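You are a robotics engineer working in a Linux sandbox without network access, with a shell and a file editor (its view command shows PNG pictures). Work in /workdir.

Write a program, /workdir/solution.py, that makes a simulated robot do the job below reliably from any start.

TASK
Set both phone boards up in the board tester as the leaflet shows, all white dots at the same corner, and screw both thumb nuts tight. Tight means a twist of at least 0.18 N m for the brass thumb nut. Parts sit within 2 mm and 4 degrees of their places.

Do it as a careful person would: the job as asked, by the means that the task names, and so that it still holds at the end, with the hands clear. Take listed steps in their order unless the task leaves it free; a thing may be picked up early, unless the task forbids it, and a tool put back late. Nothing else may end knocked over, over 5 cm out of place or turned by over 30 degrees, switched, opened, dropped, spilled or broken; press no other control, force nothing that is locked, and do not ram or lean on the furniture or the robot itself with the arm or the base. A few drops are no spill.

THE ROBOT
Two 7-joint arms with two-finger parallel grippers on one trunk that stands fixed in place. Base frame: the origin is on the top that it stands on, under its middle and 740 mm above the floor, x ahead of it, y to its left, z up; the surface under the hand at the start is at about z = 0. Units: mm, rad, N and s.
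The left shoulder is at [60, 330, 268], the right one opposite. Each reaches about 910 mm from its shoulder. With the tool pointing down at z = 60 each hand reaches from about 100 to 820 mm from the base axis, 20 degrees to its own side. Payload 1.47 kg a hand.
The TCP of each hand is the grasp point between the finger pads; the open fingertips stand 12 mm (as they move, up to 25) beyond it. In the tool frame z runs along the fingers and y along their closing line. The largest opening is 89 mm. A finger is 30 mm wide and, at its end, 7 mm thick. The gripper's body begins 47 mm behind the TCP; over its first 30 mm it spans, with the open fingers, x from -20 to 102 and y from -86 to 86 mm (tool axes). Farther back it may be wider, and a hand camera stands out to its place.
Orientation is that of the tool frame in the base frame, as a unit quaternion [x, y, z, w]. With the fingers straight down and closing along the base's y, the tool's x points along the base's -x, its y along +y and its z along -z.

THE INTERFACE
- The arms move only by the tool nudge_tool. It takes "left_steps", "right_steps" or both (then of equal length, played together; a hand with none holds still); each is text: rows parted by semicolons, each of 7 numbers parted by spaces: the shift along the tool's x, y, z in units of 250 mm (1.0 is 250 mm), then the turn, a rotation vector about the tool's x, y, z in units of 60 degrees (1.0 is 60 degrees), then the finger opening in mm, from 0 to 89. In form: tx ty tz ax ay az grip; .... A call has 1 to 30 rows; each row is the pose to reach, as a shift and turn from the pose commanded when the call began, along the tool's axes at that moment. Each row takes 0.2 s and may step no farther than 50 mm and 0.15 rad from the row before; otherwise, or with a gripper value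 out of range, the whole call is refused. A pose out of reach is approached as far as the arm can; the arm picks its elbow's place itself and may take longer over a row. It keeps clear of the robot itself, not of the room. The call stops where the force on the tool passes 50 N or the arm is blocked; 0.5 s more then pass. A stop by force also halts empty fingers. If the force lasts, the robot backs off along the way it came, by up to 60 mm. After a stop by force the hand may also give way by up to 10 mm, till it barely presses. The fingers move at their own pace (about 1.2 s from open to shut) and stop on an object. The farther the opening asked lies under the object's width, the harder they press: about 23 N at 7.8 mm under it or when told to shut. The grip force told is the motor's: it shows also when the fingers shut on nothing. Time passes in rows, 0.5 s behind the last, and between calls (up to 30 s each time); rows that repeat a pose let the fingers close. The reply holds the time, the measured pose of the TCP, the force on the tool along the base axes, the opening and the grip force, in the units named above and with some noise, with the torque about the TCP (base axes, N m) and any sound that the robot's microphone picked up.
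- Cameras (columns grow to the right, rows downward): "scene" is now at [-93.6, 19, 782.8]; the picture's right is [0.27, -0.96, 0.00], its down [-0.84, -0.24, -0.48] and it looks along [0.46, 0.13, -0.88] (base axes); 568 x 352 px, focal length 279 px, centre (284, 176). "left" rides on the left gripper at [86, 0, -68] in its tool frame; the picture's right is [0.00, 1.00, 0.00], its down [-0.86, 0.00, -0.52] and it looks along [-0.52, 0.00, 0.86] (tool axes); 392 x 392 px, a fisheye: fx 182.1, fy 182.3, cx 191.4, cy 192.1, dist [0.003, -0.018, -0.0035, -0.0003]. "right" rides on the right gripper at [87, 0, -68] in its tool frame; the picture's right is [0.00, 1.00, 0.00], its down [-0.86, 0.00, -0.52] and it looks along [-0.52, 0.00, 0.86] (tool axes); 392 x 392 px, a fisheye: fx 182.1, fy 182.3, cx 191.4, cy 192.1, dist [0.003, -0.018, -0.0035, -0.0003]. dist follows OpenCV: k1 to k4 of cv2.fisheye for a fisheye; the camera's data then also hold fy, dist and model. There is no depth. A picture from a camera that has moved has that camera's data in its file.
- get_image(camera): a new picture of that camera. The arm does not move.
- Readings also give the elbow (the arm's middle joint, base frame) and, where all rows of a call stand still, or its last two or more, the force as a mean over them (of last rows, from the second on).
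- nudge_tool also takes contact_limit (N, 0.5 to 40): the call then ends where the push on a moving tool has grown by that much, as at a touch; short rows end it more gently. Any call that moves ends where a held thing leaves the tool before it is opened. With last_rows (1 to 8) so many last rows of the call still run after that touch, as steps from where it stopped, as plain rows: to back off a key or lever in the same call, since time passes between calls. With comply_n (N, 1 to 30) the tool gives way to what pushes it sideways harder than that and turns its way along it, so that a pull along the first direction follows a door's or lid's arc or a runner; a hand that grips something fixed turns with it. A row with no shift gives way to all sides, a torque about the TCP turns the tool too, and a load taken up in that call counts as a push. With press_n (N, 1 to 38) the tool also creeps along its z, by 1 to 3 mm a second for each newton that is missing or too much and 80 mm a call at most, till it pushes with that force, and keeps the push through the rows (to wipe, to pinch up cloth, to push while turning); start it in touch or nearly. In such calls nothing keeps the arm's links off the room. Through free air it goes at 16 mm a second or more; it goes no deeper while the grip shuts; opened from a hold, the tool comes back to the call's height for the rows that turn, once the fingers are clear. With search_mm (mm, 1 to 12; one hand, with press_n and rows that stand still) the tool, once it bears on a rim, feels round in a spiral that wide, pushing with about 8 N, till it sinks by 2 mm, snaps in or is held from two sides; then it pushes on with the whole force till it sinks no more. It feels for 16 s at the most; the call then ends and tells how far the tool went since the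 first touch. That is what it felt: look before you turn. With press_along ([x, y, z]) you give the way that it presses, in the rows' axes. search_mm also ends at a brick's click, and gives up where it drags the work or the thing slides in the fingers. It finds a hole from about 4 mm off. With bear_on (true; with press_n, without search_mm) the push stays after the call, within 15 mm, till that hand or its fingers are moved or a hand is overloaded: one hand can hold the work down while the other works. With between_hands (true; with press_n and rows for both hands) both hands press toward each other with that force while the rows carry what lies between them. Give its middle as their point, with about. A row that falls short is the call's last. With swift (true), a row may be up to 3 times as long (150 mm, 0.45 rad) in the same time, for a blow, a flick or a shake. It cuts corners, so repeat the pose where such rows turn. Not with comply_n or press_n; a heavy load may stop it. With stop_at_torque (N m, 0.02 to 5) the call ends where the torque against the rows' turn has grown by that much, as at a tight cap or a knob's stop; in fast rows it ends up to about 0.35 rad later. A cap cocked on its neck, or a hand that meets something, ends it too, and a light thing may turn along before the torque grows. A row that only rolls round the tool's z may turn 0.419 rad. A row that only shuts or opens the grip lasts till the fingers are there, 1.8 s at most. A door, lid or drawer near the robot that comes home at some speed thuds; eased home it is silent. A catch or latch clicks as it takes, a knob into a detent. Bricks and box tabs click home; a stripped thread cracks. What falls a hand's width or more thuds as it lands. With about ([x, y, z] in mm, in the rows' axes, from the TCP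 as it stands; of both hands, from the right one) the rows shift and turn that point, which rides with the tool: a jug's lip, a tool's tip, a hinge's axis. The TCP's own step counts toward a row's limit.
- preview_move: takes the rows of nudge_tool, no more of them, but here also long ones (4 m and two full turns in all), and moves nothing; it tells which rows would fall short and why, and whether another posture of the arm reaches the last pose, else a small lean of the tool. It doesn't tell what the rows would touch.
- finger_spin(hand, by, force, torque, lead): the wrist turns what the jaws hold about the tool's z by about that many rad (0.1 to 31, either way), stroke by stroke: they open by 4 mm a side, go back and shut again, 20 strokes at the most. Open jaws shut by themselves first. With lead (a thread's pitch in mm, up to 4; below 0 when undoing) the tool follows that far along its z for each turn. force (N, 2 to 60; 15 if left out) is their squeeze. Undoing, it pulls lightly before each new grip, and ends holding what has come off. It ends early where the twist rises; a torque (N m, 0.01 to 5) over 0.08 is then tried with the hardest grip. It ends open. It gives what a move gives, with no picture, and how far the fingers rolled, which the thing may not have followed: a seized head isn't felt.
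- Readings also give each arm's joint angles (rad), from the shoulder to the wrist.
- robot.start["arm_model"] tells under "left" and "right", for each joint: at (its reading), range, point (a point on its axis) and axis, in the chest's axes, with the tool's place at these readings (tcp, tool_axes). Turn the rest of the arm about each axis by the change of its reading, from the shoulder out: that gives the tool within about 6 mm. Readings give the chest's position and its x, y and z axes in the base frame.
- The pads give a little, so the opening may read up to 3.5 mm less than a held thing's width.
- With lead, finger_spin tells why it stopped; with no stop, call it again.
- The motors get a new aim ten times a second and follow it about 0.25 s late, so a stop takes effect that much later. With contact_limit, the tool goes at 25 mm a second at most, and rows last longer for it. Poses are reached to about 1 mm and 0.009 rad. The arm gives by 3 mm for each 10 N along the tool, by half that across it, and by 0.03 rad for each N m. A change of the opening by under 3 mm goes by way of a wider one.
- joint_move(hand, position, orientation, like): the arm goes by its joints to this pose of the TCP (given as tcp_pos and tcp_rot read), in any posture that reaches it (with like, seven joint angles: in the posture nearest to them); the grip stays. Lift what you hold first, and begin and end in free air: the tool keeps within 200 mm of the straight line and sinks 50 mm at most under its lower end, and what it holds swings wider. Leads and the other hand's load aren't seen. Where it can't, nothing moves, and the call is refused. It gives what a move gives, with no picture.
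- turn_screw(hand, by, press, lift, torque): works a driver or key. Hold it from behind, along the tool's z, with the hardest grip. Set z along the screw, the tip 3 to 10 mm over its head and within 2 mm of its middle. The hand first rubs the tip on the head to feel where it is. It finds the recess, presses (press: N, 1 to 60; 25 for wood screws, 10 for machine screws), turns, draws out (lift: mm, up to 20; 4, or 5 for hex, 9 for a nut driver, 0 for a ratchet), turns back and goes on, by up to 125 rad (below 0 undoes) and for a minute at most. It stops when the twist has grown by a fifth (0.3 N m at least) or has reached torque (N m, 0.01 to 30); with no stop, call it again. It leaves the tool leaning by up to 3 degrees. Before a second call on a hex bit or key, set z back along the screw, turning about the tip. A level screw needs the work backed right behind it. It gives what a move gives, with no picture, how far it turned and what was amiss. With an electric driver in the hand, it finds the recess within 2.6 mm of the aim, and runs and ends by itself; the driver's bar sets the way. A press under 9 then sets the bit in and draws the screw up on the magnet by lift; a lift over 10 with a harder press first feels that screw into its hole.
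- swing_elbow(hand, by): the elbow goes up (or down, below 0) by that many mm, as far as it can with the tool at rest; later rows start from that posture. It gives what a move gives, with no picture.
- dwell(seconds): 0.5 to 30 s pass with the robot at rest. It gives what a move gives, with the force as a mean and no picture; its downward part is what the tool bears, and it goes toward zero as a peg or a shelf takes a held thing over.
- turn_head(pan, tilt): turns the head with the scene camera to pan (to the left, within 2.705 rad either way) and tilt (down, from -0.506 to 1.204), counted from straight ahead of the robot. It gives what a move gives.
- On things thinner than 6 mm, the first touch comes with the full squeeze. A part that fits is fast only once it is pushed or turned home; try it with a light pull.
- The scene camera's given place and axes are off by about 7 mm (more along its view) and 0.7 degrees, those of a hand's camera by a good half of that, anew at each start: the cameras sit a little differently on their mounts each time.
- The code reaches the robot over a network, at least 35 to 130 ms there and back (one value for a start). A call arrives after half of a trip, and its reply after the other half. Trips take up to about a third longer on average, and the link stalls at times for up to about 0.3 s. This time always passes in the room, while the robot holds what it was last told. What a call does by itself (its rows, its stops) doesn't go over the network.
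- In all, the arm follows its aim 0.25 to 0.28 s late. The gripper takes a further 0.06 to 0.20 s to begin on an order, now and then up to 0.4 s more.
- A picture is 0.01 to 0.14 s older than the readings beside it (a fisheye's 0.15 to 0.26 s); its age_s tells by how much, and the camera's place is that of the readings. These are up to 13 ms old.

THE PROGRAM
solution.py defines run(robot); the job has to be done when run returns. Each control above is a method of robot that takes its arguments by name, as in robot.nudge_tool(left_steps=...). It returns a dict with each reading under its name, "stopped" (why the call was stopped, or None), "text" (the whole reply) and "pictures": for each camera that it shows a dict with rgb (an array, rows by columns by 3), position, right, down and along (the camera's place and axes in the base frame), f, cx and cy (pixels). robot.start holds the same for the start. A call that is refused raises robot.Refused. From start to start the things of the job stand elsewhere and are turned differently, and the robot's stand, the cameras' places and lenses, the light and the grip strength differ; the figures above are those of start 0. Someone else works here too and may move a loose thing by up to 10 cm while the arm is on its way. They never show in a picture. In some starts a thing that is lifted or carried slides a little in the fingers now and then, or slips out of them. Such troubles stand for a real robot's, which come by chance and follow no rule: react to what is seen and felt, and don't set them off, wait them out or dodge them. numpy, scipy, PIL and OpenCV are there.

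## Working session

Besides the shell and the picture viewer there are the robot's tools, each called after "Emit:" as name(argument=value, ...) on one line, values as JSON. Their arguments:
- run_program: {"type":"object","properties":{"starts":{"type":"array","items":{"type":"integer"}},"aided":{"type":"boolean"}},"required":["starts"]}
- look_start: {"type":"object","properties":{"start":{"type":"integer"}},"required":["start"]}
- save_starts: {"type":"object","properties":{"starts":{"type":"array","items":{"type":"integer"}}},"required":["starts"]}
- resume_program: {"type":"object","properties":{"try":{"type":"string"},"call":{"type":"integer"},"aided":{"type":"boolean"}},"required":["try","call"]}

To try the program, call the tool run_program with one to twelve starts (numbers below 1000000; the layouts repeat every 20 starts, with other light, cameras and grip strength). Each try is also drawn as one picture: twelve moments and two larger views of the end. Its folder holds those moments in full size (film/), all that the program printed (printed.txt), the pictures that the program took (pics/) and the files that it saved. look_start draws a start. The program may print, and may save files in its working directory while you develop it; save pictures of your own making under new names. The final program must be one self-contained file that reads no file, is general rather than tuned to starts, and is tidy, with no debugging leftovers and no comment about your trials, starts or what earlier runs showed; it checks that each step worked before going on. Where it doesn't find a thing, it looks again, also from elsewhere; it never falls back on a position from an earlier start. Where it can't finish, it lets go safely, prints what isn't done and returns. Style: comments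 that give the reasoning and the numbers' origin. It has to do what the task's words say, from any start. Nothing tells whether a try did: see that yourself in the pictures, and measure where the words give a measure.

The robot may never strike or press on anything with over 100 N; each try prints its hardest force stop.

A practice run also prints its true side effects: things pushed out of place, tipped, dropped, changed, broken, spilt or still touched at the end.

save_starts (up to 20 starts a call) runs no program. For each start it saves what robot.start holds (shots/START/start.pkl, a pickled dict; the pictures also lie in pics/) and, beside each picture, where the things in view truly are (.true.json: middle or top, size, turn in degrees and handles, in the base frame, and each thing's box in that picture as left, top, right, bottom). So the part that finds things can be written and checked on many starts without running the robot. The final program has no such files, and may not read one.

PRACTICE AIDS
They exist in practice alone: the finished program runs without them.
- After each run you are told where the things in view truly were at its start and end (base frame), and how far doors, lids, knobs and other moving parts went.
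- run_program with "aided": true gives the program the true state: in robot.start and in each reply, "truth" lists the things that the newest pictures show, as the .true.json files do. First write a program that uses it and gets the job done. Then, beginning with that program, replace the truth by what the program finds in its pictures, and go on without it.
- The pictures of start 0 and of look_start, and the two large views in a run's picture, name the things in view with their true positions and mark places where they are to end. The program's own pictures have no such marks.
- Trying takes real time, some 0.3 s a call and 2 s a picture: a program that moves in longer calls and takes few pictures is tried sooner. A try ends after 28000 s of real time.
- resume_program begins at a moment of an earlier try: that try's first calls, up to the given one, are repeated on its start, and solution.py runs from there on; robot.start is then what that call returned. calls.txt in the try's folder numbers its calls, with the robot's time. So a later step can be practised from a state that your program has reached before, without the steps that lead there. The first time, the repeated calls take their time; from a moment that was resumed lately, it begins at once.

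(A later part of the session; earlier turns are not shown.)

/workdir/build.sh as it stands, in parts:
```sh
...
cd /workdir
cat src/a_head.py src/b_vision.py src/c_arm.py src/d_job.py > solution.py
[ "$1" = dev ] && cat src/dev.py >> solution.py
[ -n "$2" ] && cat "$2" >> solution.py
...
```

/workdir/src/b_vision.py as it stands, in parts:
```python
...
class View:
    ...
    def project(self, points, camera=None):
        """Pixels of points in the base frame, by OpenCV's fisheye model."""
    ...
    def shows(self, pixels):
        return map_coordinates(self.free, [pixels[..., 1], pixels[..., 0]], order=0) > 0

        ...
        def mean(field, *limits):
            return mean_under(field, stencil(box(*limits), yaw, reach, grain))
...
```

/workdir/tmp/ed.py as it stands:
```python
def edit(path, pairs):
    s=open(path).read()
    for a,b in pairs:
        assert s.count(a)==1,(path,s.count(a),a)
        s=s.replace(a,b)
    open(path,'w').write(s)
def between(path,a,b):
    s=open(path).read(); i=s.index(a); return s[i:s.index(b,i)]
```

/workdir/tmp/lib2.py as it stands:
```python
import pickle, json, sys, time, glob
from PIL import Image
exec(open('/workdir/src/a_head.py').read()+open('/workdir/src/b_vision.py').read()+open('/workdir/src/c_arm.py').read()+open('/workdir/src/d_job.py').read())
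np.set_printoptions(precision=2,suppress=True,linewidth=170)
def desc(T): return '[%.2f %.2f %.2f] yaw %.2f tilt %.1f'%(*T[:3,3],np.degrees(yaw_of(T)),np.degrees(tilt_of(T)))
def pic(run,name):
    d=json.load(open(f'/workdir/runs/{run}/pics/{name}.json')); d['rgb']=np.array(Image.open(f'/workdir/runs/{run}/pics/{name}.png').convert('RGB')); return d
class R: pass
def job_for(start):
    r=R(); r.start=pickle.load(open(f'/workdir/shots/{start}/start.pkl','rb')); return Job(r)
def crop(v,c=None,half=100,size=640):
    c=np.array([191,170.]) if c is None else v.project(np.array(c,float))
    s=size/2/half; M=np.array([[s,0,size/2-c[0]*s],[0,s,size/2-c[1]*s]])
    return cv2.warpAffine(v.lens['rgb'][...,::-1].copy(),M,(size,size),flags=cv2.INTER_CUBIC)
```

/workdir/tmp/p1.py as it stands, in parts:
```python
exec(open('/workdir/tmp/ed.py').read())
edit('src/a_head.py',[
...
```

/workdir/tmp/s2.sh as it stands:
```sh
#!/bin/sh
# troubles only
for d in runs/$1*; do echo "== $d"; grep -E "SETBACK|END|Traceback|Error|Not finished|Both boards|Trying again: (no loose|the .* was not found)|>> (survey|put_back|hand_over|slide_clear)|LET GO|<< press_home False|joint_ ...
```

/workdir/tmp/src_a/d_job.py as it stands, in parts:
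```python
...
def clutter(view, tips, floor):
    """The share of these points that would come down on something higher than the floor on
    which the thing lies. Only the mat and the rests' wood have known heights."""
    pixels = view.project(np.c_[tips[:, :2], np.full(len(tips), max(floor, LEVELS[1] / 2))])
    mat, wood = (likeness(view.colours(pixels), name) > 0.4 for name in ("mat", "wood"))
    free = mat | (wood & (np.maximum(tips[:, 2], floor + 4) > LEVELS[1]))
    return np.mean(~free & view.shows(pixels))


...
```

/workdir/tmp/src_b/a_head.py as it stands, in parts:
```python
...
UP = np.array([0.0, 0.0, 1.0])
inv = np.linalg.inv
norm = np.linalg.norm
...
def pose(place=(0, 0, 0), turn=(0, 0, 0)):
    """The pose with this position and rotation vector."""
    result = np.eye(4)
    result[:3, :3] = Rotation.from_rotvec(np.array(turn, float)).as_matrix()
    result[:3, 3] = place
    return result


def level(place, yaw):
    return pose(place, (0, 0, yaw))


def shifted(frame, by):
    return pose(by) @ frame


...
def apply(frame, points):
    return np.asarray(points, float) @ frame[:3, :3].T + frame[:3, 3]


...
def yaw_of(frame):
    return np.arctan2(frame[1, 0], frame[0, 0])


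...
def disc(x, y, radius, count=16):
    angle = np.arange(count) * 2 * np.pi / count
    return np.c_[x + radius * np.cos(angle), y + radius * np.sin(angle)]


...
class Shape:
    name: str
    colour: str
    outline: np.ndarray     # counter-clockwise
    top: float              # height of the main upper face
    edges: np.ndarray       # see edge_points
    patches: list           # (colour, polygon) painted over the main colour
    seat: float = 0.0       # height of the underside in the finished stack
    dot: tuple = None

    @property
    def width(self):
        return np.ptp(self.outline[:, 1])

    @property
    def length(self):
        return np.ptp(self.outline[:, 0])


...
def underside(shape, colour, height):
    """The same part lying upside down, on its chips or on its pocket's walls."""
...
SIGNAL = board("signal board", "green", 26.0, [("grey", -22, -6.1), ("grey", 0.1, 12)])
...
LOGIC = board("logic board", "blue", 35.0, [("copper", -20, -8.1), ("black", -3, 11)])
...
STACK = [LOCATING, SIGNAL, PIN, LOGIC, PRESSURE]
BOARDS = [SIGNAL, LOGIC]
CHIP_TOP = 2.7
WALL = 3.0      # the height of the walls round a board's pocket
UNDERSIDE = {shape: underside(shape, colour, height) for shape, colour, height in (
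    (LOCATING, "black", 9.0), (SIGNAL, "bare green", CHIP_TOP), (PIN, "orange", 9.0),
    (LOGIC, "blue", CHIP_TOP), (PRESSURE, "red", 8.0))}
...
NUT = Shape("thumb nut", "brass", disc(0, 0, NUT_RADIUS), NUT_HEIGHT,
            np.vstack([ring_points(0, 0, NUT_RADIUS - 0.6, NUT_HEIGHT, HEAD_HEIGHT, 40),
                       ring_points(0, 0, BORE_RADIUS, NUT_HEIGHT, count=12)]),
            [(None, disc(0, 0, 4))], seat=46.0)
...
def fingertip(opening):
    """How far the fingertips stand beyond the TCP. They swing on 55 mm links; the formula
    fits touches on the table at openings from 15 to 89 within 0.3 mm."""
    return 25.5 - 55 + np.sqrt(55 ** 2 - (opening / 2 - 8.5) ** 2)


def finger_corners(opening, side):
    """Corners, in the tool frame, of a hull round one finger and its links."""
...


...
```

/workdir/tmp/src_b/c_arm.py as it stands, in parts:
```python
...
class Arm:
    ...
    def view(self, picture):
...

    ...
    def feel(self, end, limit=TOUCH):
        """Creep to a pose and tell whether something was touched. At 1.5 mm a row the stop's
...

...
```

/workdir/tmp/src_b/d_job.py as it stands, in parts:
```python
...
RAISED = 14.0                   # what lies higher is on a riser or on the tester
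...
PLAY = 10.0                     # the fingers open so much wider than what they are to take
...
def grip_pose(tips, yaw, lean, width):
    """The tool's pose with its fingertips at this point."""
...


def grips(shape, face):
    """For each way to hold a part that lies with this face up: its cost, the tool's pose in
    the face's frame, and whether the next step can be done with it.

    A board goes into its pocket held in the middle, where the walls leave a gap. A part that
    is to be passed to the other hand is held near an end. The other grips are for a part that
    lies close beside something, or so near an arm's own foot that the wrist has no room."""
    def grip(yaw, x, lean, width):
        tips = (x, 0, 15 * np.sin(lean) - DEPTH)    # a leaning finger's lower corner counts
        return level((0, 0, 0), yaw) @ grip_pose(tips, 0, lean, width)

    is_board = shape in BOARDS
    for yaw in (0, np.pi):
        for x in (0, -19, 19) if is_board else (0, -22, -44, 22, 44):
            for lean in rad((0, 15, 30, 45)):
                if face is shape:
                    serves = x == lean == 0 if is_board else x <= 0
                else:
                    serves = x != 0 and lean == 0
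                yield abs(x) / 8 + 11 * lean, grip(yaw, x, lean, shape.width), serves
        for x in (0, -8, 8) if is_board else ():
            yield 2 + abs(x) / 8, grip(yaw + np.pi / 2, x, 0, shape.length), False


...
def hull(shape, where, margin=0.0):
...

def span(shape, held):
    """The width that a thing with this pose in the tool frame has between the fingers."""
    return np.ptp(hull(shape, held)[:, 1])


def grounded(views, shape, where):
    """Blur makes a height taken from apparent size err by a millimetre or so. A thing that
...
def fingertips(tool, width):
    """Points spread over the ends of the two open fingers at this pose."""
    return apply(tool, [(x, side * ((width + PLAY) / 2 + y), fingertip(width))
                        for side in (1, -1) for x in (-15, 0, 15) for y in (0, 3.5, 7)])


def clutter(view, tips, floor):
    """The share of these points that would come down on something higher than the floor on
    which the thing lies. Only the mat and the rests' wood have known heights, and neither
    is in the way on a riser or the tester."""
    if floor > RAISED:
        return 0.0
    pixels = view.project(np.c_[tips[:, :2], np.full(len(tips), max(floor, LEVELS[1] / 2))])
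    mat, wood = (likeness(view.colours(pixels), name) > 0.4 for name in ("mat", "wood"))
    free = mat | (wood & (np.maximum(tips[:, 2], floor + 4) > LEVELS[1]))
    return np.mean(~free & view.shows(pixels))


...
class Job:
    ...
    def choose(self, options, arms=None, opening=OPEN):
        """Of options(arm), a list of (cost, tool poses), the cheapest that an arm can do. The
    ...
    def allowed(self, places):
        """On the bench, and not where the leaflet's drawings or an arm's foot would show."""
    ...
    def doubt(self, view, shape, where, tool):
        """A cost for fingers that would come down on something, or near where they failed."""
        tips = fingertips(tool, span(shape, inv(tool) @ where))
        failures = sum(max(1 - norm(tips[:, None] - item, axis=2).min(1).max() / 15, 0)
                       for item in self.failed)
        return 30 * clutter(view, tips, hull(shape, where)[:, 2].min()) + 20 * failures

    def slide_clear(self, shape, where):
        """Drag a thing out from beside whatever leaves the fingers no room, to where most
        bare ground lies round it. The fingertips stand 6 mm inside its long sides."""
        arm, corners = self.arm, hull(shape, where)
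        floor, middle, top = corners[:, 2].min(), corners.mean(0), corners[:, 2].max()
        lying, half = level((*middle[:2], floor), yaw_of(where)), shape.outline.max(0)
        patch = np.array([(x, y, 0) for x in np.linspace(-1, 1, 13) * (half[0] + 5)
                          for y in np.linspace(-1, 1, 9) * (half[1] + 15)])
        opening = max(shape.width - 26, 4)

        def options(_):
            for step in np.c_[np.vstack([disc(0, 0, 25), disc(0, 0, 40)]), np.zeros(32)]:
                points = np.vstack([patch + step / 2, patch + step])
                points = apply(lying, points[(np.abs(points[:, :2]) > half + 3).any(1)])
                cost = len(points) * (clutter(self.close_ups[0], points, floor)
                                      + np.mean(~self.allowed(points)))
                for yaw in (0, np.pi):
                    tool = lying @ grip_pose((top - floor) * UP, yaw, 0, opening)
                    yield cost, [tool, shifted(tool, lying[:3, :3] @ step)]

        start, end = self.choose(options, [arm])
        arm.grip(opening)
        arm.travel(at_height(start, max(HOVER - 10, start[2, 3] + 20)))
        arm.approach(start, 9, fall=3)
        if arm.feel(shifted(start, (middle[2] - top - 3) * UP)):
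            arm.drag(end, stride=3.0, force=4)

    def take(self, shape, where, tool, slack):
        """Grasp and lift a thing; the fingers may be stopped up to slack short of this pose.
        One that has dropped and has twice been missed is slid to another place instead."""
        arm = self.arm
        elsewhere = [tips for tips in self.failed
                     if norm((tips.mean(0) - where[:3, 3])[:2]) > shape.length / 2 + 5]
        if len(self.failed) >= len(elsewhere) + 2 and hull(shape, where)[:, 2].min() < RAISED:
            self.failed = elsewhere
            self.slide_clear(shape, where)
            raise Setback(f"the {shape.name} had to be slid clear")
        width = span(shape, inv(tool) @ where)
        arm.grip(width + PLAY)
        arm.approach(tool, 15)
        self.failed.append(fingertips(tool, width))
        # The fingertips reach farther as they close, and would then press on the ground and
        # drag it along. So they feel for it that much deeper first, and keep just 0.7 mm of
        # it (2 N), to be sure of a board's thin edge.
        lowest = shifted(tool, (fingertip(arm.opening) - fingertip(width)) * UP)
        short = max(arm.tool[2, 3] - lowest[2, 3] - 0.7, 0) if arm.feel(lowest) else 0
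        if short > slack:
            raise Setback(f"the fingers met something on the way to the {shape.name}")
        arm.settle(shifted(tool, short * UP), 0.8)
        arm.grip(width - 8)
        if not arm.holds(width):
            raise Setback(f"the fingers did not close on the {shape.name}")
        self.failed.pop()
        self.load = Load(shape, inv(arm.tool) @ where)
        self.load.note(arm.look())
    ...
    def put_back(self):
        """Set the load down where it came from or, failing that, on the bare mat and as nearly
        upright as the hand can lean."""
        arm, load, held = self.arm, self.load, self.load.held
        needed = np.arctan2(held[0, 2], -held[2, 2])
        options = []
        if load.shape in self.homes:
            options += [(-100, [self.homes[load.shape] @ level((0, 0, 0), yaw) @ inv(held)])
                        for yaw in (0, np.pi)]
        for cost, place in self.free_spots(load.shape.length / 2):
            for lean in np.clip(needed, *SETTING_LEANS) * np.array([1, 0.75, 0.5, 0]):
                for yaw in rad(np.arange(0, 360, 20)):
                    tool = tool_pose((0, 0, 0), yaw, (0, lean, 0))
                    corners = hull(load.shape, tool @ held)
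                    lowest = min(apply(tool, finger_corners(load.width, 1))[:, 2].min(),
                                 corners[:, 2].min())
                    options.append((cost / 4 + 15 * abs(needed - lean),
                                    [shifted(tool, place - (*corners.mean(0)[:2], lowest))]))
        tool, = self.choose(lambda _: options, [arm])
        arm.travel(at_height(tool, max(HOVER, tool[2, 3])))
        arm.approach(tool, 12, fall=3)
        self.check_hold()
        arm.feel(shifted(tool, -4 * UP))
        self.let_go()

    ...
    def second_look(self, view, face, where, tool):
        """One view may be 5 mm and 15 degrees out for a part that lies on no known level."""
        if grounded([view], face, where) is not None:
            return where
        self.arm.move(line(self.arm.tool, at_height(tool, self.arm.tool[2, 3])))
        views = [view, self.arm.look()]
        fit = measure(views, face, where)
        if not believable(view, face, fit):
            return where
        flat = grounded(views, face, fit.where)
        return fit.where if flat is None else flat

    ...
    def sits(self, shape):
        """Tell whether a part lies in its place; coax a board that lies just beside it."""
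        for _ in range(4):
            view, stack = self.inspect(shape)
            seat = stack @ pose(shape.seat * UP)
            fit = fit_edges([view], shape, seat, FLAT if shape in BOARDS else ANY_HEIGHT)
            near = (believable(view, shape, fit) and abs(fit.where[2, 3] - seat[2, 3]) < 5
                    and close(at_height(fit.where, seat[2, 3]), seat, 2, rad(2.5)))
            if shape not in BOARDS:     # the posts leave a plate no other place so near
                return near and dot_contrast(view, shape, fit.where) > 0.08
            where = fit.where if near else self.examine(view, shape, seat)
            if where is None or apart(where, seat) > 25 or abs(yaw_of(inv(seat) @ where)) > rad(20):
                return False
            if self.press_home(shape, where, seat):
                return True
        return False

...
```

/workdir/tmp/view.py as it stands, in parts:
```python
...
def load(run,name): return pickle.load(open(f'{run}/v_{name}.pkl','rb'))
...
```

```bash
cd /workdir && python3 - <<'EOF'
exec(open('/workdir/tmp/ed.py').read())
P='src/d_job.py'
edit(P,[
('''    """Points spread over the ends of the two open fingers at this pose."""
    return apply(tool, [(x, side * ((width + PLAY) / 2 + y), fingertip(width))
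                        for side in (1, -1) for x in (-15, 0, 15) for y in (0, 3.5, 7)])
''','''    """Points under the two open fingers, which are 13 mm thick from 8 mm over their ends."""
    return apply(tool, [(x, side * ((width + PLAY) / 2 + y), fingertip(width))
                        for side in (1, -1) for x in (-15, 0, 15) for y in (0, 3.5, 7, 13)])
'''),
('''    which the thing lies. Only the mat and the rests' wood have known heights, and neither
    is in the way on a riser or the tester."""
    if floor > RAISED:
        return 0.0
''','''    which the thing lies. Only the mat and the rests' wood have known heights."""
'''),
('''        """A cost for fingers that would come down on something, or near where they failed."""
        tips = fingertips(tool, span(shape, inv(tool) @ where))
''','''        """A cost for fingers that would come down near where they failed, or on something.
        On a riser or the tester, colours tell nothing of what is in the way."""
        tips, floor = fingertips(tool, span(shape, inv(tool) @ where)), lowest(shape, where)
'''),
('''        return 30 * clutter(view, tips, hull(shape, where)[:, 2].min()) + 20 * failures
''','''        return 20 * failures + 30 * (floor < RAISED) * clutter(view, tips, floor)
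'''),
(between(P,'        arm, corners = self.arm, hull(shape, where)\n','        start, end = self.choose(options, [arm])'),
'''        arm, view, corners = self.arm, self.close_ups[0], hull(shape, where)
        floor, middle, top = corners[:, 2].min(), corners.mean(0), corners[:, 2].max()
        lying, half = level((*middle[:2], floor), yaw_of(where)), shape.outline.max(0)
        grid = np.array([(x, y) for x in np.linspace(-1, 1, 13) for y in np.linspace(-1, 1, 9)])
        opening = max(shape.width - 26, 4)

        def blocked(step, margins):
            """How much is in the way of the thing with such margins, once it is moved."""
            points = grid * (half + margins) + step
            points = points[(np.abs(points) > half + 3).any(1)]
            points = apply(lying, np.c_[points, np.zeros(len(points))])
            unsure = ~self.allowed(points) + 0.3 * ~view.shows(view.project(points))
            return len(points) * clutter(view, points, floor) + unsure.sum()

        def options(_):
            # A board lags the fingertips by about 10 mm, and the fingers need 20 beside it.
            for step in np.vstack([disc(0, 0, length) for length in (30, 50, 70)]):
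                cost = (2 * sum(blocked(step * share, 2) for share in (0.4, 0.7, 1))
                        + blocked(step * (1 - 10 / norm(step)), (8, 24)) + norm(step) / 8)
                for yaw in (0, np.pi):
                    tool = lying @ grip_pose((top - floor) * UP, yaw, 0, opening)
                    yield cost, [tool, shifted(tool, lying[:3, :2] @ step)]

'''),
('''        One that has dropped and has twice been missed is slid to another place instead."""
''','''        One that has dropped and has twice been missed is slid to another place instead; from
        a raised place only a board is, and as a last resort."""
'''),
('''        if len(self.failed) >= len(elsewhere) + 2 and hull(shape, where)[:, 2].min() < RAISED:
''','''        patience = 2 if lowest(shape, where) < RAISED else 4 if shape.top < WALL else np.inf
        if len(self.failed) - len(elsewhere) >= patience:
'''),
('''def span(shape, held):
''','''def lowest(shape, where):
    return hull(shape, where)[:, 2].min()


def span(shape, held):
'''),
('''        lowest = shifted(tool, (fingertip(arm.opening) - fingertip(width)) * UP)
        short = max(arm.tool[2, 3] - lowest[2, 3] - 0.7, 0) if arm.feel(lowest) else 0
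''','''        deeper = shifted(tool, (fingertip(arm.opening) - fingertip(width)) * UP)
        short = max(arm.tool[2, 3] - deeper[2, 3] - 0.7, 0) if arm.feel(deeper) else 0
'''),
('''                    lowest = min(apply(tool, finger_corners(load.width, 1))[:, 2].min(),
                                 corners[:, 2].min())
''','''                    foot = min(apply(tool, finger_corners(load.width, 1))[:, 2].min(),
                               corners[:, 2].min())
'''),
('''(*corners.mean(0)[:2], lowest))]))''','''(*corners.mean(0)[:2], foot))]))'''),
('''        """One view may be 5 mm and 15 degrees out for a part that lies on no known level."""
        if grounded([view], face, where) is not None:
''','''        """One view may be 5 mm and 15 degrees out for a part that lies on no known level, and
        a whole level for the signal board's faint underside."""
        if face is not UNDERSIDE[SIGNAL] and grounded([view], face, where) is not None:
'''),
])
EOF
sed -n '/def slide_clear/,/def check_hold/p' src/d_job.py; python3 -c "
exec(open('/workdir/tmp/lib2.py').read())
for s in (*STACK,*UNDERSIDE.values(),NUT): print(s.name,s.top)"
```

```text
    def slide_clear(self, shape, where):
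        """Drag a thing out from beside whatever leaves the fingers no room, to where most
        bare ground lies round it. The fingertips stand 6 mm inside its long sides."""
        arm, view, corners = self.arm, self.close_ups[0], hull(shape, where)
        floor, middle, top = corners[:, 2].min(), corners.mean(0), corners[:, 2].max()
        lying, half = level((*middle[:2], floor), yaw_of(where)), shape.outline.max(0)
        grid = np.array([(x, y) for x in np.linspace(-1, 1, 13) for y in np.linspace(-1, 1, 9)])
        opening = max(shape.width - 26, 4)

        def blocked(step, margins):
            """How much is in the way of the thing with such margins, once it is moved."""
            points = grid * (half + margins) + step
            points = points[(np.abs(points) > half + 3).any(1)]
            points = apply(lying, np.c_[points, np.zeros(len(points))])
            unsure = ~self.allowed(points) + 0.3 * ~view.shows(view.project(points))
            return len(points) * clutter(view, points, floor) + unsure.sum()

        def options(_):
            # A board lags the fingertips by about 10 mm, and the fingers need 20 beside it.
            for step in np.vstack([disc(0, 0, length) for length in (30, 50, 70)]):
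                cost = (2 * sum(blocked(step * share, 2) for share in (0.4, 0.7, 1))
                        + blocked(step * (1 - 10 / norm(step)), (8, 24)) + norm(step) / 8)
                for yaw in (0, np.pi):
                    tool = lying @ grip_pose((top - floor) * UP, yaw, 0, opening)
                    yield cost, [tool, shifted(tool, lying[:3, :2] @ step)]

        start, end = self.choose(options, [arm])
        arm.grip(opening)
        arm.travel(at_height(start, max(HOVER - 10, start[2, 3] + 20)))
        arm.approach(start, 9, fall=3)
        if arm.feel(shifted(start, (middle[2] - top - 3) * UP)):
            arm.drag(end, stride=3.0, force=4)

    def take(self, shape, where, tool, slack):
        """Grasp and lift a thing; the fingers may be stopped up to slack short of this pose.
        One that has dropped and has twice been missed is slid to another place instead; from
        a raised place only a board is, and as a last resort."""
        arm = self.arm
        elsewhere = [tips for tips in self.failed
                     if norm((tips.mean(0) - where[:3, 3])[:2]) > shape.length / 2 + 5]
        patience = 2 if lowest(shape, where) < RAISED else 4 if shape.top < WALL else np.inf
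        if len(self.failed) - len(elsewhere) >= patience:
            self.failed = elsewhere
            self.slide_clear(shape, where)
            raise Setback(f"the {shape.name} had to be slid clear")
        width = span(shape, inv(tool) @ where)
        arm.grip(width + PLAY)
        arm.approach(tool, 15)
        self.failed.append(fingertips(tool, width))
        # The fingertips reach farther as they close, and would then press on the ground and
        # drag it along. So they feel for it that much deeper first, and keep just 0.7 mm of
        # it (2 N), to be sure of a board's thin edge.
        deeper = shifted(tool, (fingertip(arm.opening) - fingertip(width)) * UP)
        short = max(arm.tool[2, 3] - deeper[2, 3] - 0.7, 0) if arm.feel(deeper) else 0
        if short > slack:
            raise Setback(f"the fingers met something on the way to the {shape.name}")
        arm.settle(shifted(tool, short * UP), 0.8)
        arm.grip(width - 8)
        if not arm.holds(width):
            raise Setback(f"the fingers did not close on the {shape.name}")
        self.failed.pop()
        self.load = Load(shape, inv(arm.tool) @ where)
        self.load.note(arm.look())
        for view in self.overviews:
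            view.hide(hull(shape, where, 12))
        arm.rise()
        self.check_hold()

    def check_hold(self):
locating plate 6.0
signal board 1.2
pin plate 6.0
logic board 1.2
pressure plate 8.0
locating plate 9.0
signal board 2.7
pin plate 9.0
logic board 2.7
pressure plate 8.0
thumb nut 15.0
```

```bash
cd /workdir && grep -n "BOARDS" src/*.py && python3 - <<'EOF'
import re
exec(open('/workdir/tmp/ed.py').read())
edit('src/a_head.py',[
('''    @property
    def width(self):
''','''    @property
    def is_board(self):
        return self.name.endswith("board")

    @property
    def width(self):
'''),
('''BOARDS = [SIGNAL, LOGIC]
''',''),
])
edit('src/d_job.py',[
('''    is_board = shape in BOARDS
''',''),
('(0, -19, 19) if is_board else','(0, -19, 19) if shape.is_board else'),
('lean == 0 if is_board else','lean == 0 if shape.is_board else'),
('(0, -8, 8) if is_board else','(0, -8, 8) if shape.is_board else'),
('4 if shape.top < WALL else','4 if shape.is_board else'),
('if shape not in BOARDS:     #','if not shape.is_board:      #'),
])
for f in ('src/d_job.py','src/dev.py'):
    s=open(f).read().replace('shape in BOARDS','shape.is_board'); open(f,'w').write(s)
EOF
grep -n "BOARDS" src/*.py; awk 'length>100' src/[a-d]_*.py; ./build.sh dev tmp/e35.py; python3 -m pyflakes solution.py 2>/dev/null | head
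```

```text
src/a_head.py:215:BOARDS = [SIGNAL, LOGIC]
src/d_job.py:30:    is_board = shape in BOARDS
src/d_job.py:296:                faces = [shape, UNDERSIDE[shape]] if shape in BOARDS else faces
src/d_job.py:688:            fit = fit_edges([view], shape, seat, FLAT if shape in BOARDS else ANY_HEIGHT)
src/d_job.py:691:            if shape not in BOARDS:     # the posts leave a plate no other place so near
src/d_job.py:761:        if shape in BOARDS:
src/dev.py:102:        _depth[0] += 1; f = fit_edges([view], shape, seat, FLAT if shape in BOARDS else ANY_HEIGHT); _depth[0] -= 1
built
```

Emit:
run_program(starts=[204,205,206], aided=true)

```text
start 204: the program ran to its end; ended at 1762 s after 1673 calls; force stops 0; side effects: none; picture: runs/041_start204/film.png
truly, at the start (base frame, mm): tester base middle [400.0, 205.0, 29.0], turned -5.0 degrees; locating plate middle [402.0, 369.0, 22.0], turned -100.0 degrees; signal board middle [294.0, 88.0, 19.0], turned -88.0 degrees; pin plate middle [486.0, 355.0, 22.0], turned -100.0 degrees; logic board middle [222.0, 86.0, 19.0], turned -88.0 degrees; pressure plate middle [318.0, 383.0, 21.0], turned -100.0 degrees; brass thumb nut middle [416.0, -96.0, 8.0], turned 134.0 degrees; brass thumb nut middle [488.0, -4.0, 8.0], turned -38.0 degrees; plate rest middle [402.0, 369.0, 9.0], turned -100.0 degrees; board tester leaflet middle [665.0, 200.0, 133.0], turned -91.0 degrees; board rest middle [259.0, 59.0, 9.0], turned -88.0 degrees
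truly, at the end (base frame, mm): tester base middle [400.0, 205.0, 29.0], turned -6.0 degrees; locating plate middle [400.0, 205.0, 25.0], turned -6.0 degrees; pin plate middle [401.0, 205.0, 34.0], turned -5.0 degrees; logic board middle [401.0, 205.0, 37.0], turned -5.0 degrees; pressure plate middle [400.0, 206.0, 42.0], turned -6.0 degrees; brass thumb nut middle [448.0, 201.0, 54.0], turned 120.0 degrees; brass thumb nut middle [352.0, 210.0, 54.0], turned -145.0 degrees; board tester leaflet middle [665.0, 200.0, 133.0], turned -91.0 degrees; plate rest middle [403.0, 375.0, 9.0], turned -98.0 degrees; board rest middle [259.0, 57.0, 9.0], turned -89.0 degrees
                                                                                                  .                                                                                                                                                                                                                                                                                                                                                                                                               .                                                                                                                                                                                                                                                                                                                                                                                                               .                                                                                                                                                                                                                                                                                                                                                                                                               .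                                                                                                                                                                                                                                                                                                                                                                                                               .                                                                                                                                                                                                                                                                                                                                                                                                               .                                                                                                                                                                                                                                                                                                                                                                                                               .

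start 205: the program ran to its end; ended at 1687 s after 1445 calls; force stops 0; side effects: none; picture: runs/041_start205/film.png
truly, at the start (base frame, mm): tester base middle [398.0, 79.0, 29.0], turned 173.0 degrees; locating plate middle [409.0, 235.0, 22.0], turned -95.0 degrees; signal board middle [464.0, -45.0, 19.0], turned -65.0 degrees; pin plate middle [494.0, 228.0, 22.0], turned -95.0 degrees; logic board middle [398.0, -76.0, 19.0], turned -65.0 degrees; pressure plate middle [325.0, 243.0, 21.0], turned -95.0 degrees; brass thumb nut middle [205.0, -55.0, 8.0], turned -102.0 degrees; brass thumb nut middle [533.0, -56.0, 13.0], turned 108.0 degrees; plate rest middle [409.0, 235.0, 9.0], turned -95.0 degrees; board rest middle [443.0, -86.0, 9.0], turned -65.0 degrees; board tester leaflet middle [658.0, 35.0, 133.0], turned -89.0 degrees
truly, at the end (base frame, mm): tester base middle [399.0, 80.0, 29.0], turned 174.0 degrees; locating plate middle [399.0, 80.0, 25.0], turned 174.0 degrees; pin plate middle [399.0, 80.0, 34.0], turned 174.0 degrees; logic board middle [399.0, 80.0, 37.0], turned 174.0 degrees; pressure plate middle [398.0, 80.0, 42.0], turned 174.0 degrees; brass thumb nut middle [351.0, 85.0, 54.0], turned -141.0 degrees; brass thumb nut middle [446.0, 75.0, 54.0], turned -155.0 degrees; plate rest middle [410.0, 252.0, 9.0], turned -92.0 degrees; board rest middle [440.0, -82.0, 9.0], turned -65.0 degrees; board tester leaflet middle [658.0, 35.0, 133.0], turned -89.0 degrees
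                                                                                                  .                                                                                                                                                                                                                                                                                                                                                                                                               .                                                                                                                                                                                                                                                                                                                                                                                                               .                                                                                                                                                                                                                                                                                                                                                                                                               .                                                                                                                                                                                                                                                                                                                                                                                                               .                                                                                                                                                                                                                                                                                                                                                                                                               .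                                                                                                                                                                                                                                                                                                                                                                                                               .

start 206: the program ran to its end; ended at 2313 s after 2379 calls; force stops 0; side effects: none; picture: runs/041_start206/film.png
truly, at the start (base frame, mm): tester base middle [330.0, 229.0, 29.0], turned -13.0 degrees; locating plate middle [308.0, 430.0, 22.0], turned -68.0 degrees; signal board middle [283.0, 100.0, 19.0], turned -78.0 degrees; pin plate middle [387.0, 461.0, 22.0], turned -68.0 degrees; logic board middle [213.0, 85.0, 19.0], turned -78.0 degrees; pressure plate middle [229.0, 399.0, 21.0], turned -68.0 degrees; brass thumb nut middle [310.0, -146.0, 8.0], turned -64.0 degrees; brass thumb nut middle [460.0, -101.0, 8.0], turned -129.0 degrees; board tester leaflet middle [644.0, 93.0, 133.0], turned -90.0 degrees; plate rest middle [308.0, 430.0, 9.0], turned -68.0 degrees; enamel mug middle [650.0, 700.0, 40.0], turned 60.0 degrees; board rest middle [254.0, 65.0, 9.0], turned -78.0 degrees
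truly, at the end (base frame, mm): tester base middle [330.0, 229.0, 29.0], turned -13.0 degrees; locating plate middle [330.0, 230.0, 25.0], turned -13.0 degrees; pin plate middle [331.0, 230.0, 34.0], turned -13.0 degrees; logic board middle [331.0, 230.0, 37.0], turned -13.0 degrees; pressure plate middle [331.0, 229.0, 42.0], turned -13.0 degrees; brass thumb nut middle [284.0, 240.0, 54.0], turned -86.0 degrees; brass thumb nut middle [377.0, 218.0, 54.0], turned 103.0 degrees; plate rest middle [307.0, 432.0, 9.0], turned -69.0 degrees; board tester leaflet middle [644.0, 93.0, 133.0], turned -90.0 degrees; board rest middle [280.0, -12.0, 9.0], turned -67.0 degrees
                                                                                                  .                                                                                                                                                                                                                                                                                                                                                                                                               .                                                                                                                                                                                                                                                                                                                                                                                                               .                                                                                                                                                                                                                                                                                                                                                                                                               .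                                                                                                                                                                                                                                                                                                                                                                                                               .                                                                                                                                                                                                                                                                                                                                                                                                               .                                                                                                                                                                                                                                                                                                                                                                                                               .
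```

```bash
cd /workdir; tmp/s2.sh 041 130 | grep -v "joint_move\|^      t:\|SETBACK let go"
```

```text
== runs/041_start204
  69.7 LET GO on purpose ('locating plate', 0) [365.3 219.5 100.0] yaw -12.1 lean [-0.3  0.2] tester [399.76 205.37 -0.00] yaw -5.
  83.7 SETBACK the fingers met something on the way to the locating plate
 153.5 LET GO on purpose ('signal board', 0) [332.0 153.5 99.2] yaw -43.9 lean [-0.   0.3] tester [399.87 205.71 0.00] yaw -5.38 t
 172.0 SETBACK the fingers met something on the way to the signal board
 194.8 SETBACK the fingers met something on the way to the signal board
 208.9 >> slide_clear signal board 
 228.3 SETBACK the signal board had to be slid clear
 247.3 SETBACK the fingers met something on the way to the signal board
 274.4 SETBACK the fingers did not close on the signal board
 284.9 >> slide_clear signal board 
 298.9 SETBACK the signal board had to be slid clear
 386.4 LET GO on purpose ('pin plate', 0) [389.5 240.1 99.6] yaw -25.8 lean [ 0.2 -0.2] tester [399.76 205.56 0.00] yaw -5.40 tilt
 434.2 SETBACK the fingers met something on the way to the pin plate
 447.8 >> slide_clear pin plate 
 459.9 SETBACK the pin plate had to be slid clear
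 478.4 SETBACK the fingers met something on the way to the pin plate
 497.8 SETBACK the fingers met something on the way to the pin plate
 507.5 >> slide_clear pin plate 
 520.9 SETBACK the pin plate had to be slid clear
 538.3 SETBACK the fingers met something on the way to the pin plate
 552.7 SETBACK the fingers met something on the way to the pin plate
 564.4 >> slide_clear pin plate 
 579.0 SETBACK the pin plate had to be slid clear
 599.0 SETBACK the fingers met something on the way to the pin plate
 615.1 SETBACK the fingers met something on the way to the pin plate
 621.4 >> slide_clear pin plate 
 638.9 SETBACK the pin plate had to be slid clear
 721.2 LET GO on purpose ('logic board', 0) [319.6 170.7 100.2] yaw -31.2 lean [-0.2  0.3] tester [399.82 205.27 0.00] yaw -5.37 t
 751.4 SETBACK the fingers did not close on the logic board
 844.9 LET GO on purpose ('pressure plate', 0) [344.6 288.0 99.7] yaw -45.2 lean [ 0.2 -0.1] tester [399.89 205.25 0.00] yaw -5.38
 886.5 SETBACK the fingers met something on the way to the pressure plate
 902.5 SETBACK the fingers met something on the way to the pressure plate
 909.2 >> slide_clear pressure plate 
 926.5 SETBACK the pressure plate had to be slid clear
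1002.1 LET GO on purpose ('thumb nut', 0) [373.4 127.2 100.8] yaw 26.6 lean [-0.2  0.1] tester [399.97 205.49 0.00] yaw -5.38 tilt
1028.3 SETBACK the thumb nut slipped out of the fingers
1049.9 SETBACK the fingers met something on the way to the thumb nut
1073.8 SETBACK the fingers met something on the way to the thumb nut
1086.1 >> slide_clear thumb nut 
1099.6 SETBACK the thumb nut had to be slid clear
1127.3 SETBACK the thumb nut slipped out of the fingers
1277.9 LET GO on purpose ('thumb nut', 1) [395.8 148.8 99.4] yaw 50.3 lean [-0.2 -0.1] tester [399.83 205.51 0.00] yaw -5.54 tilt 
1313.4 >> put_back
1352.7 >> put_back
Both boards done
1761.7 END real 1863 s, calls 1673, looks 144
== runs/041_start205
  62.8 LET GO on purpose ('locating plate', 0) [360.8 84.3 98.9] yaw -6.5 lean [ 0.2 -0.1] tester [398.10 79.60 -0.00] yaw 173.21 
 137.5 LET GO on purpose ('signal board', 0) [451.6 1.6 100.6] yaw -112.7 lean [-0.1  0.2] tester [397.89 79.58 0.00] yaw 173.16 t
 179.5 SETBACK the signal board is not in the hand as it should be
 179.5 >> put_back
 279.6 LET GO on purpose ('pin plate', 0) [407.8 135.9 98.8] yaw 25.7 lean [0.2 0.1] tester [397.86 79.39 0.00] yaw 173.19 tilt 0.
 337.7 SETBACK the fingers did not close on the pin plate
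 356.1 SETBACK the fingers met something on the way to the pin plate
 374.0 >> slide_clear pin plate 
 394.7 SETBACK the pin plate had to be slid clear
 425.8 SLIDE pin plate [0.00 0.00 -1.39] yaw -0.00 tilt 0.9 q 0.93
 475.1 LET GO on purpose ('logic board', 0) [429.6 59.5 99.5] yaw -173.1 lean [ 0.4 -0.1] tester [397.68 79.63 0.00] yaw 173.15 ti
 499.5 SETBACK the fingers met something on the way to the logic board
 523.6 SETBACK the fingers met something on the way to the logic board
 532.5 >> slide_clear logic board 
 550.1 SETBACK the logic board had to be slid clear
 574.0 SETBACK the fingers did not close on the logic board
 602.5 SETBACK the fingers did not close on the logic board
 613.0 >> slide_clear logic board 
 629.2 SETBACK the logic board had to be slid clear
 667.8 SETBACK the logic board met something over its pocket
 707.9 << press_home False
 784.6 LET GO on purpose ('pressure plate', 0) [356.4 107.7 99.2] yaw 6.9 lean [0.2 0.1] tester [397.82 79.51 0.00] yaw 173.16 til
 828.7 SETBACK the fingers met something on the way to the pressure plate
 845.1 SETBACK the fingers met something on the way to the pressure plate
 856.7 >> slide_clear pressure plate 
 874.4 SETBACK the pressure plate had to be slid clear
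 954.6 >> put_back
 997.3 LET GO on purpose ('thumb nut', 0) [356.6 -16.3 99.4] yaw 23.5 lean [-0.3 -0.1] tester [398.10 79.58 0.00] yaw 173.16 tilt 
1147.0 LET GO on purpose ('thumb nut', 1) [324.3 31.8 101.9] yaw 23.8 lean [0.1 0. ] tester [398.31 79.65 0.00] yaw 173.21 tilt 0.
1182.7 >> put_back
1221.3 >> put_back
Both boards done
1686.8 END real 1850 s, calls 1445, looks 128
== runs/041_start206
  62.4 LET GO on purpose ('locating plate', 0) [296.4 282.9 101.3] yaw -25.7 lean [ 0.2 -0.1] tester [330.38 229.85 0.00] yaw -12.
 133.1 LET GO on purpose ('signal board', 0) [289.3 170.2 100.8] yaw -45.4 lean [0. 0.] tester [330.23 229.85 0.00] yaw -12.92 til
 149.8 SETBACK the fingers met something on the way to the signal board
 176.7 SETBACK the fingers did not close on the signal board
 191.5 >> slide_clear signal board 
 210.7 SETBACK the signal board had to be slid clear
 231.5 SETBACK the fingers met something on the way to the signal board
 254.2 SETBACK the signal board has to be set down and taken anew
 254.2 >> put_back
 285.1 SETBACK the fingers met something on the way to the signal board
 314.2 SETBACK the signal board has to be set down and taken anew
 314.2 >> put_back
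 347.9 SETBACK the signal board slipped out of the fingers
 434.6 LET GO on purpose ('pin plate', 0) [305.5 264.9 99.1] yaw -19.6 lean [0.1 0.1] tester [330.13 229.98 0.00] yaw -12.97 tilt 
 474.4 SETBACK the fingers met something on the way to the pin plate
 487.4 SETBACK the fingers met something on the way to the pin plate
 501.9 >> slide_clear pin plate 
 523.3 SETBACK the pin plate had to be slid clear
 598.1 LET GO on purpose ('logic board', 0) [260.0 174.5 101.8] yaw -40.0 lean [0.2 0.3] tester [330.35 229.93 0.00] yaw -12.97 ti
 615.2 SETBACK the fingers met something on the way to the logic board
 641.2 SETBACK the fingers did not close on the logic board
 655.7 >> slide_clear logic board 
 673.8 SETBACK the logic board had to be slid clear
 677.9 SETBACK the left hand does not come up
 696.9 SETBACK the fingers met something on the way to the logic board
 721.0 SETBACK the logic board has to be set down and taken anew
 721.0 >> put_back
 752.9 SETBACK the fingers met something on the way to the logic board
 790.8 >> survey -0.8
 860.6 SETBACK the fingers did not close on the logic board
 873.7 >> slide_clear logic board 
 888.2 SETBACK the logic board had to be slid clear
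 910.7 SETBACK the fingers met something on the way to the logic board
 937.4 SETBACK the fingers did not close on the logic board
 954.8 >> slide_clear logic board 
 973.2 SETBACK the logic board had to be slid clear
 995.9 SETBACK the fingers met something on the way to the logic board
1021.9 SETBACK the fingers did not close on the logic board
1031.1 >> slide_clear logic board 
1046.3 SETBACK the logic board had to be slid clear
1069.1 SETBACK the fingers met something on the way to the logic board
1090.4 SETBACK the fingers met something on the way to the logic board
1102.8 >> slide_clear logic board 
1117.9 SETBACK the logic board had to be slid clear
1137.4 SETBACK the fingers met something on the way to the logic board
1156.2 SETBACK the fingers met something on the way to the logic board
1169.0 >> slide_clear logic board 
1183.9 SETBACK the logic board had to be slid clear
1204.0 SETBACK the fingers met something on the way to the logic board
1225.3 SETBACK the fingers met something on the way to the logic board
1237.5 >> slide_clear logic board 
1251.9 SETBACK the logic board had to be slid clear
1271.6 SETBACK the fingers met something on the way to the logic board
1296.3 SETBACK the fingers met something on the way to the logic board
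1317.3 >> slide_clear logic board 
1332.2 SETBACK the logic board had to be slid clear
1363.0 SLIDE logic board [-0.00 0.00 -1.63] yaw 0.00 tilt 0.0 q 0.86
1422.5 SETBACK the pressure plate slipped out of the fingers
1481.7 SETBACK the pressure plate slipped out of the fingers
1537.3 LET GO on purpose ('pressure plate', 0) [287.2 265.5 99.3] yaw -22.3 lean [-3.5 -0.1] tester [330.42 229.94 0.00] yaw -12.9
1543.0 SETBACK the pressure plate is not where it was seen
1543.0 >> survey -0.8
1673.2 SETBACK the left arm stopped: the held thing left the tool
1701.0 >> put_back
1741.3 SETBACK the thumb nut slipped out of the fingers
1885.5 LET GO on purpose ('thumb nut', 1) [345.9 131.0 102.6] yaw 50.9 lean [-0.3  0.3] tester [330.02 229.92 0.00] yaw -12.93 til
Both boards done
2313.3 END real 2286 s, calls 2379, looks 218
```

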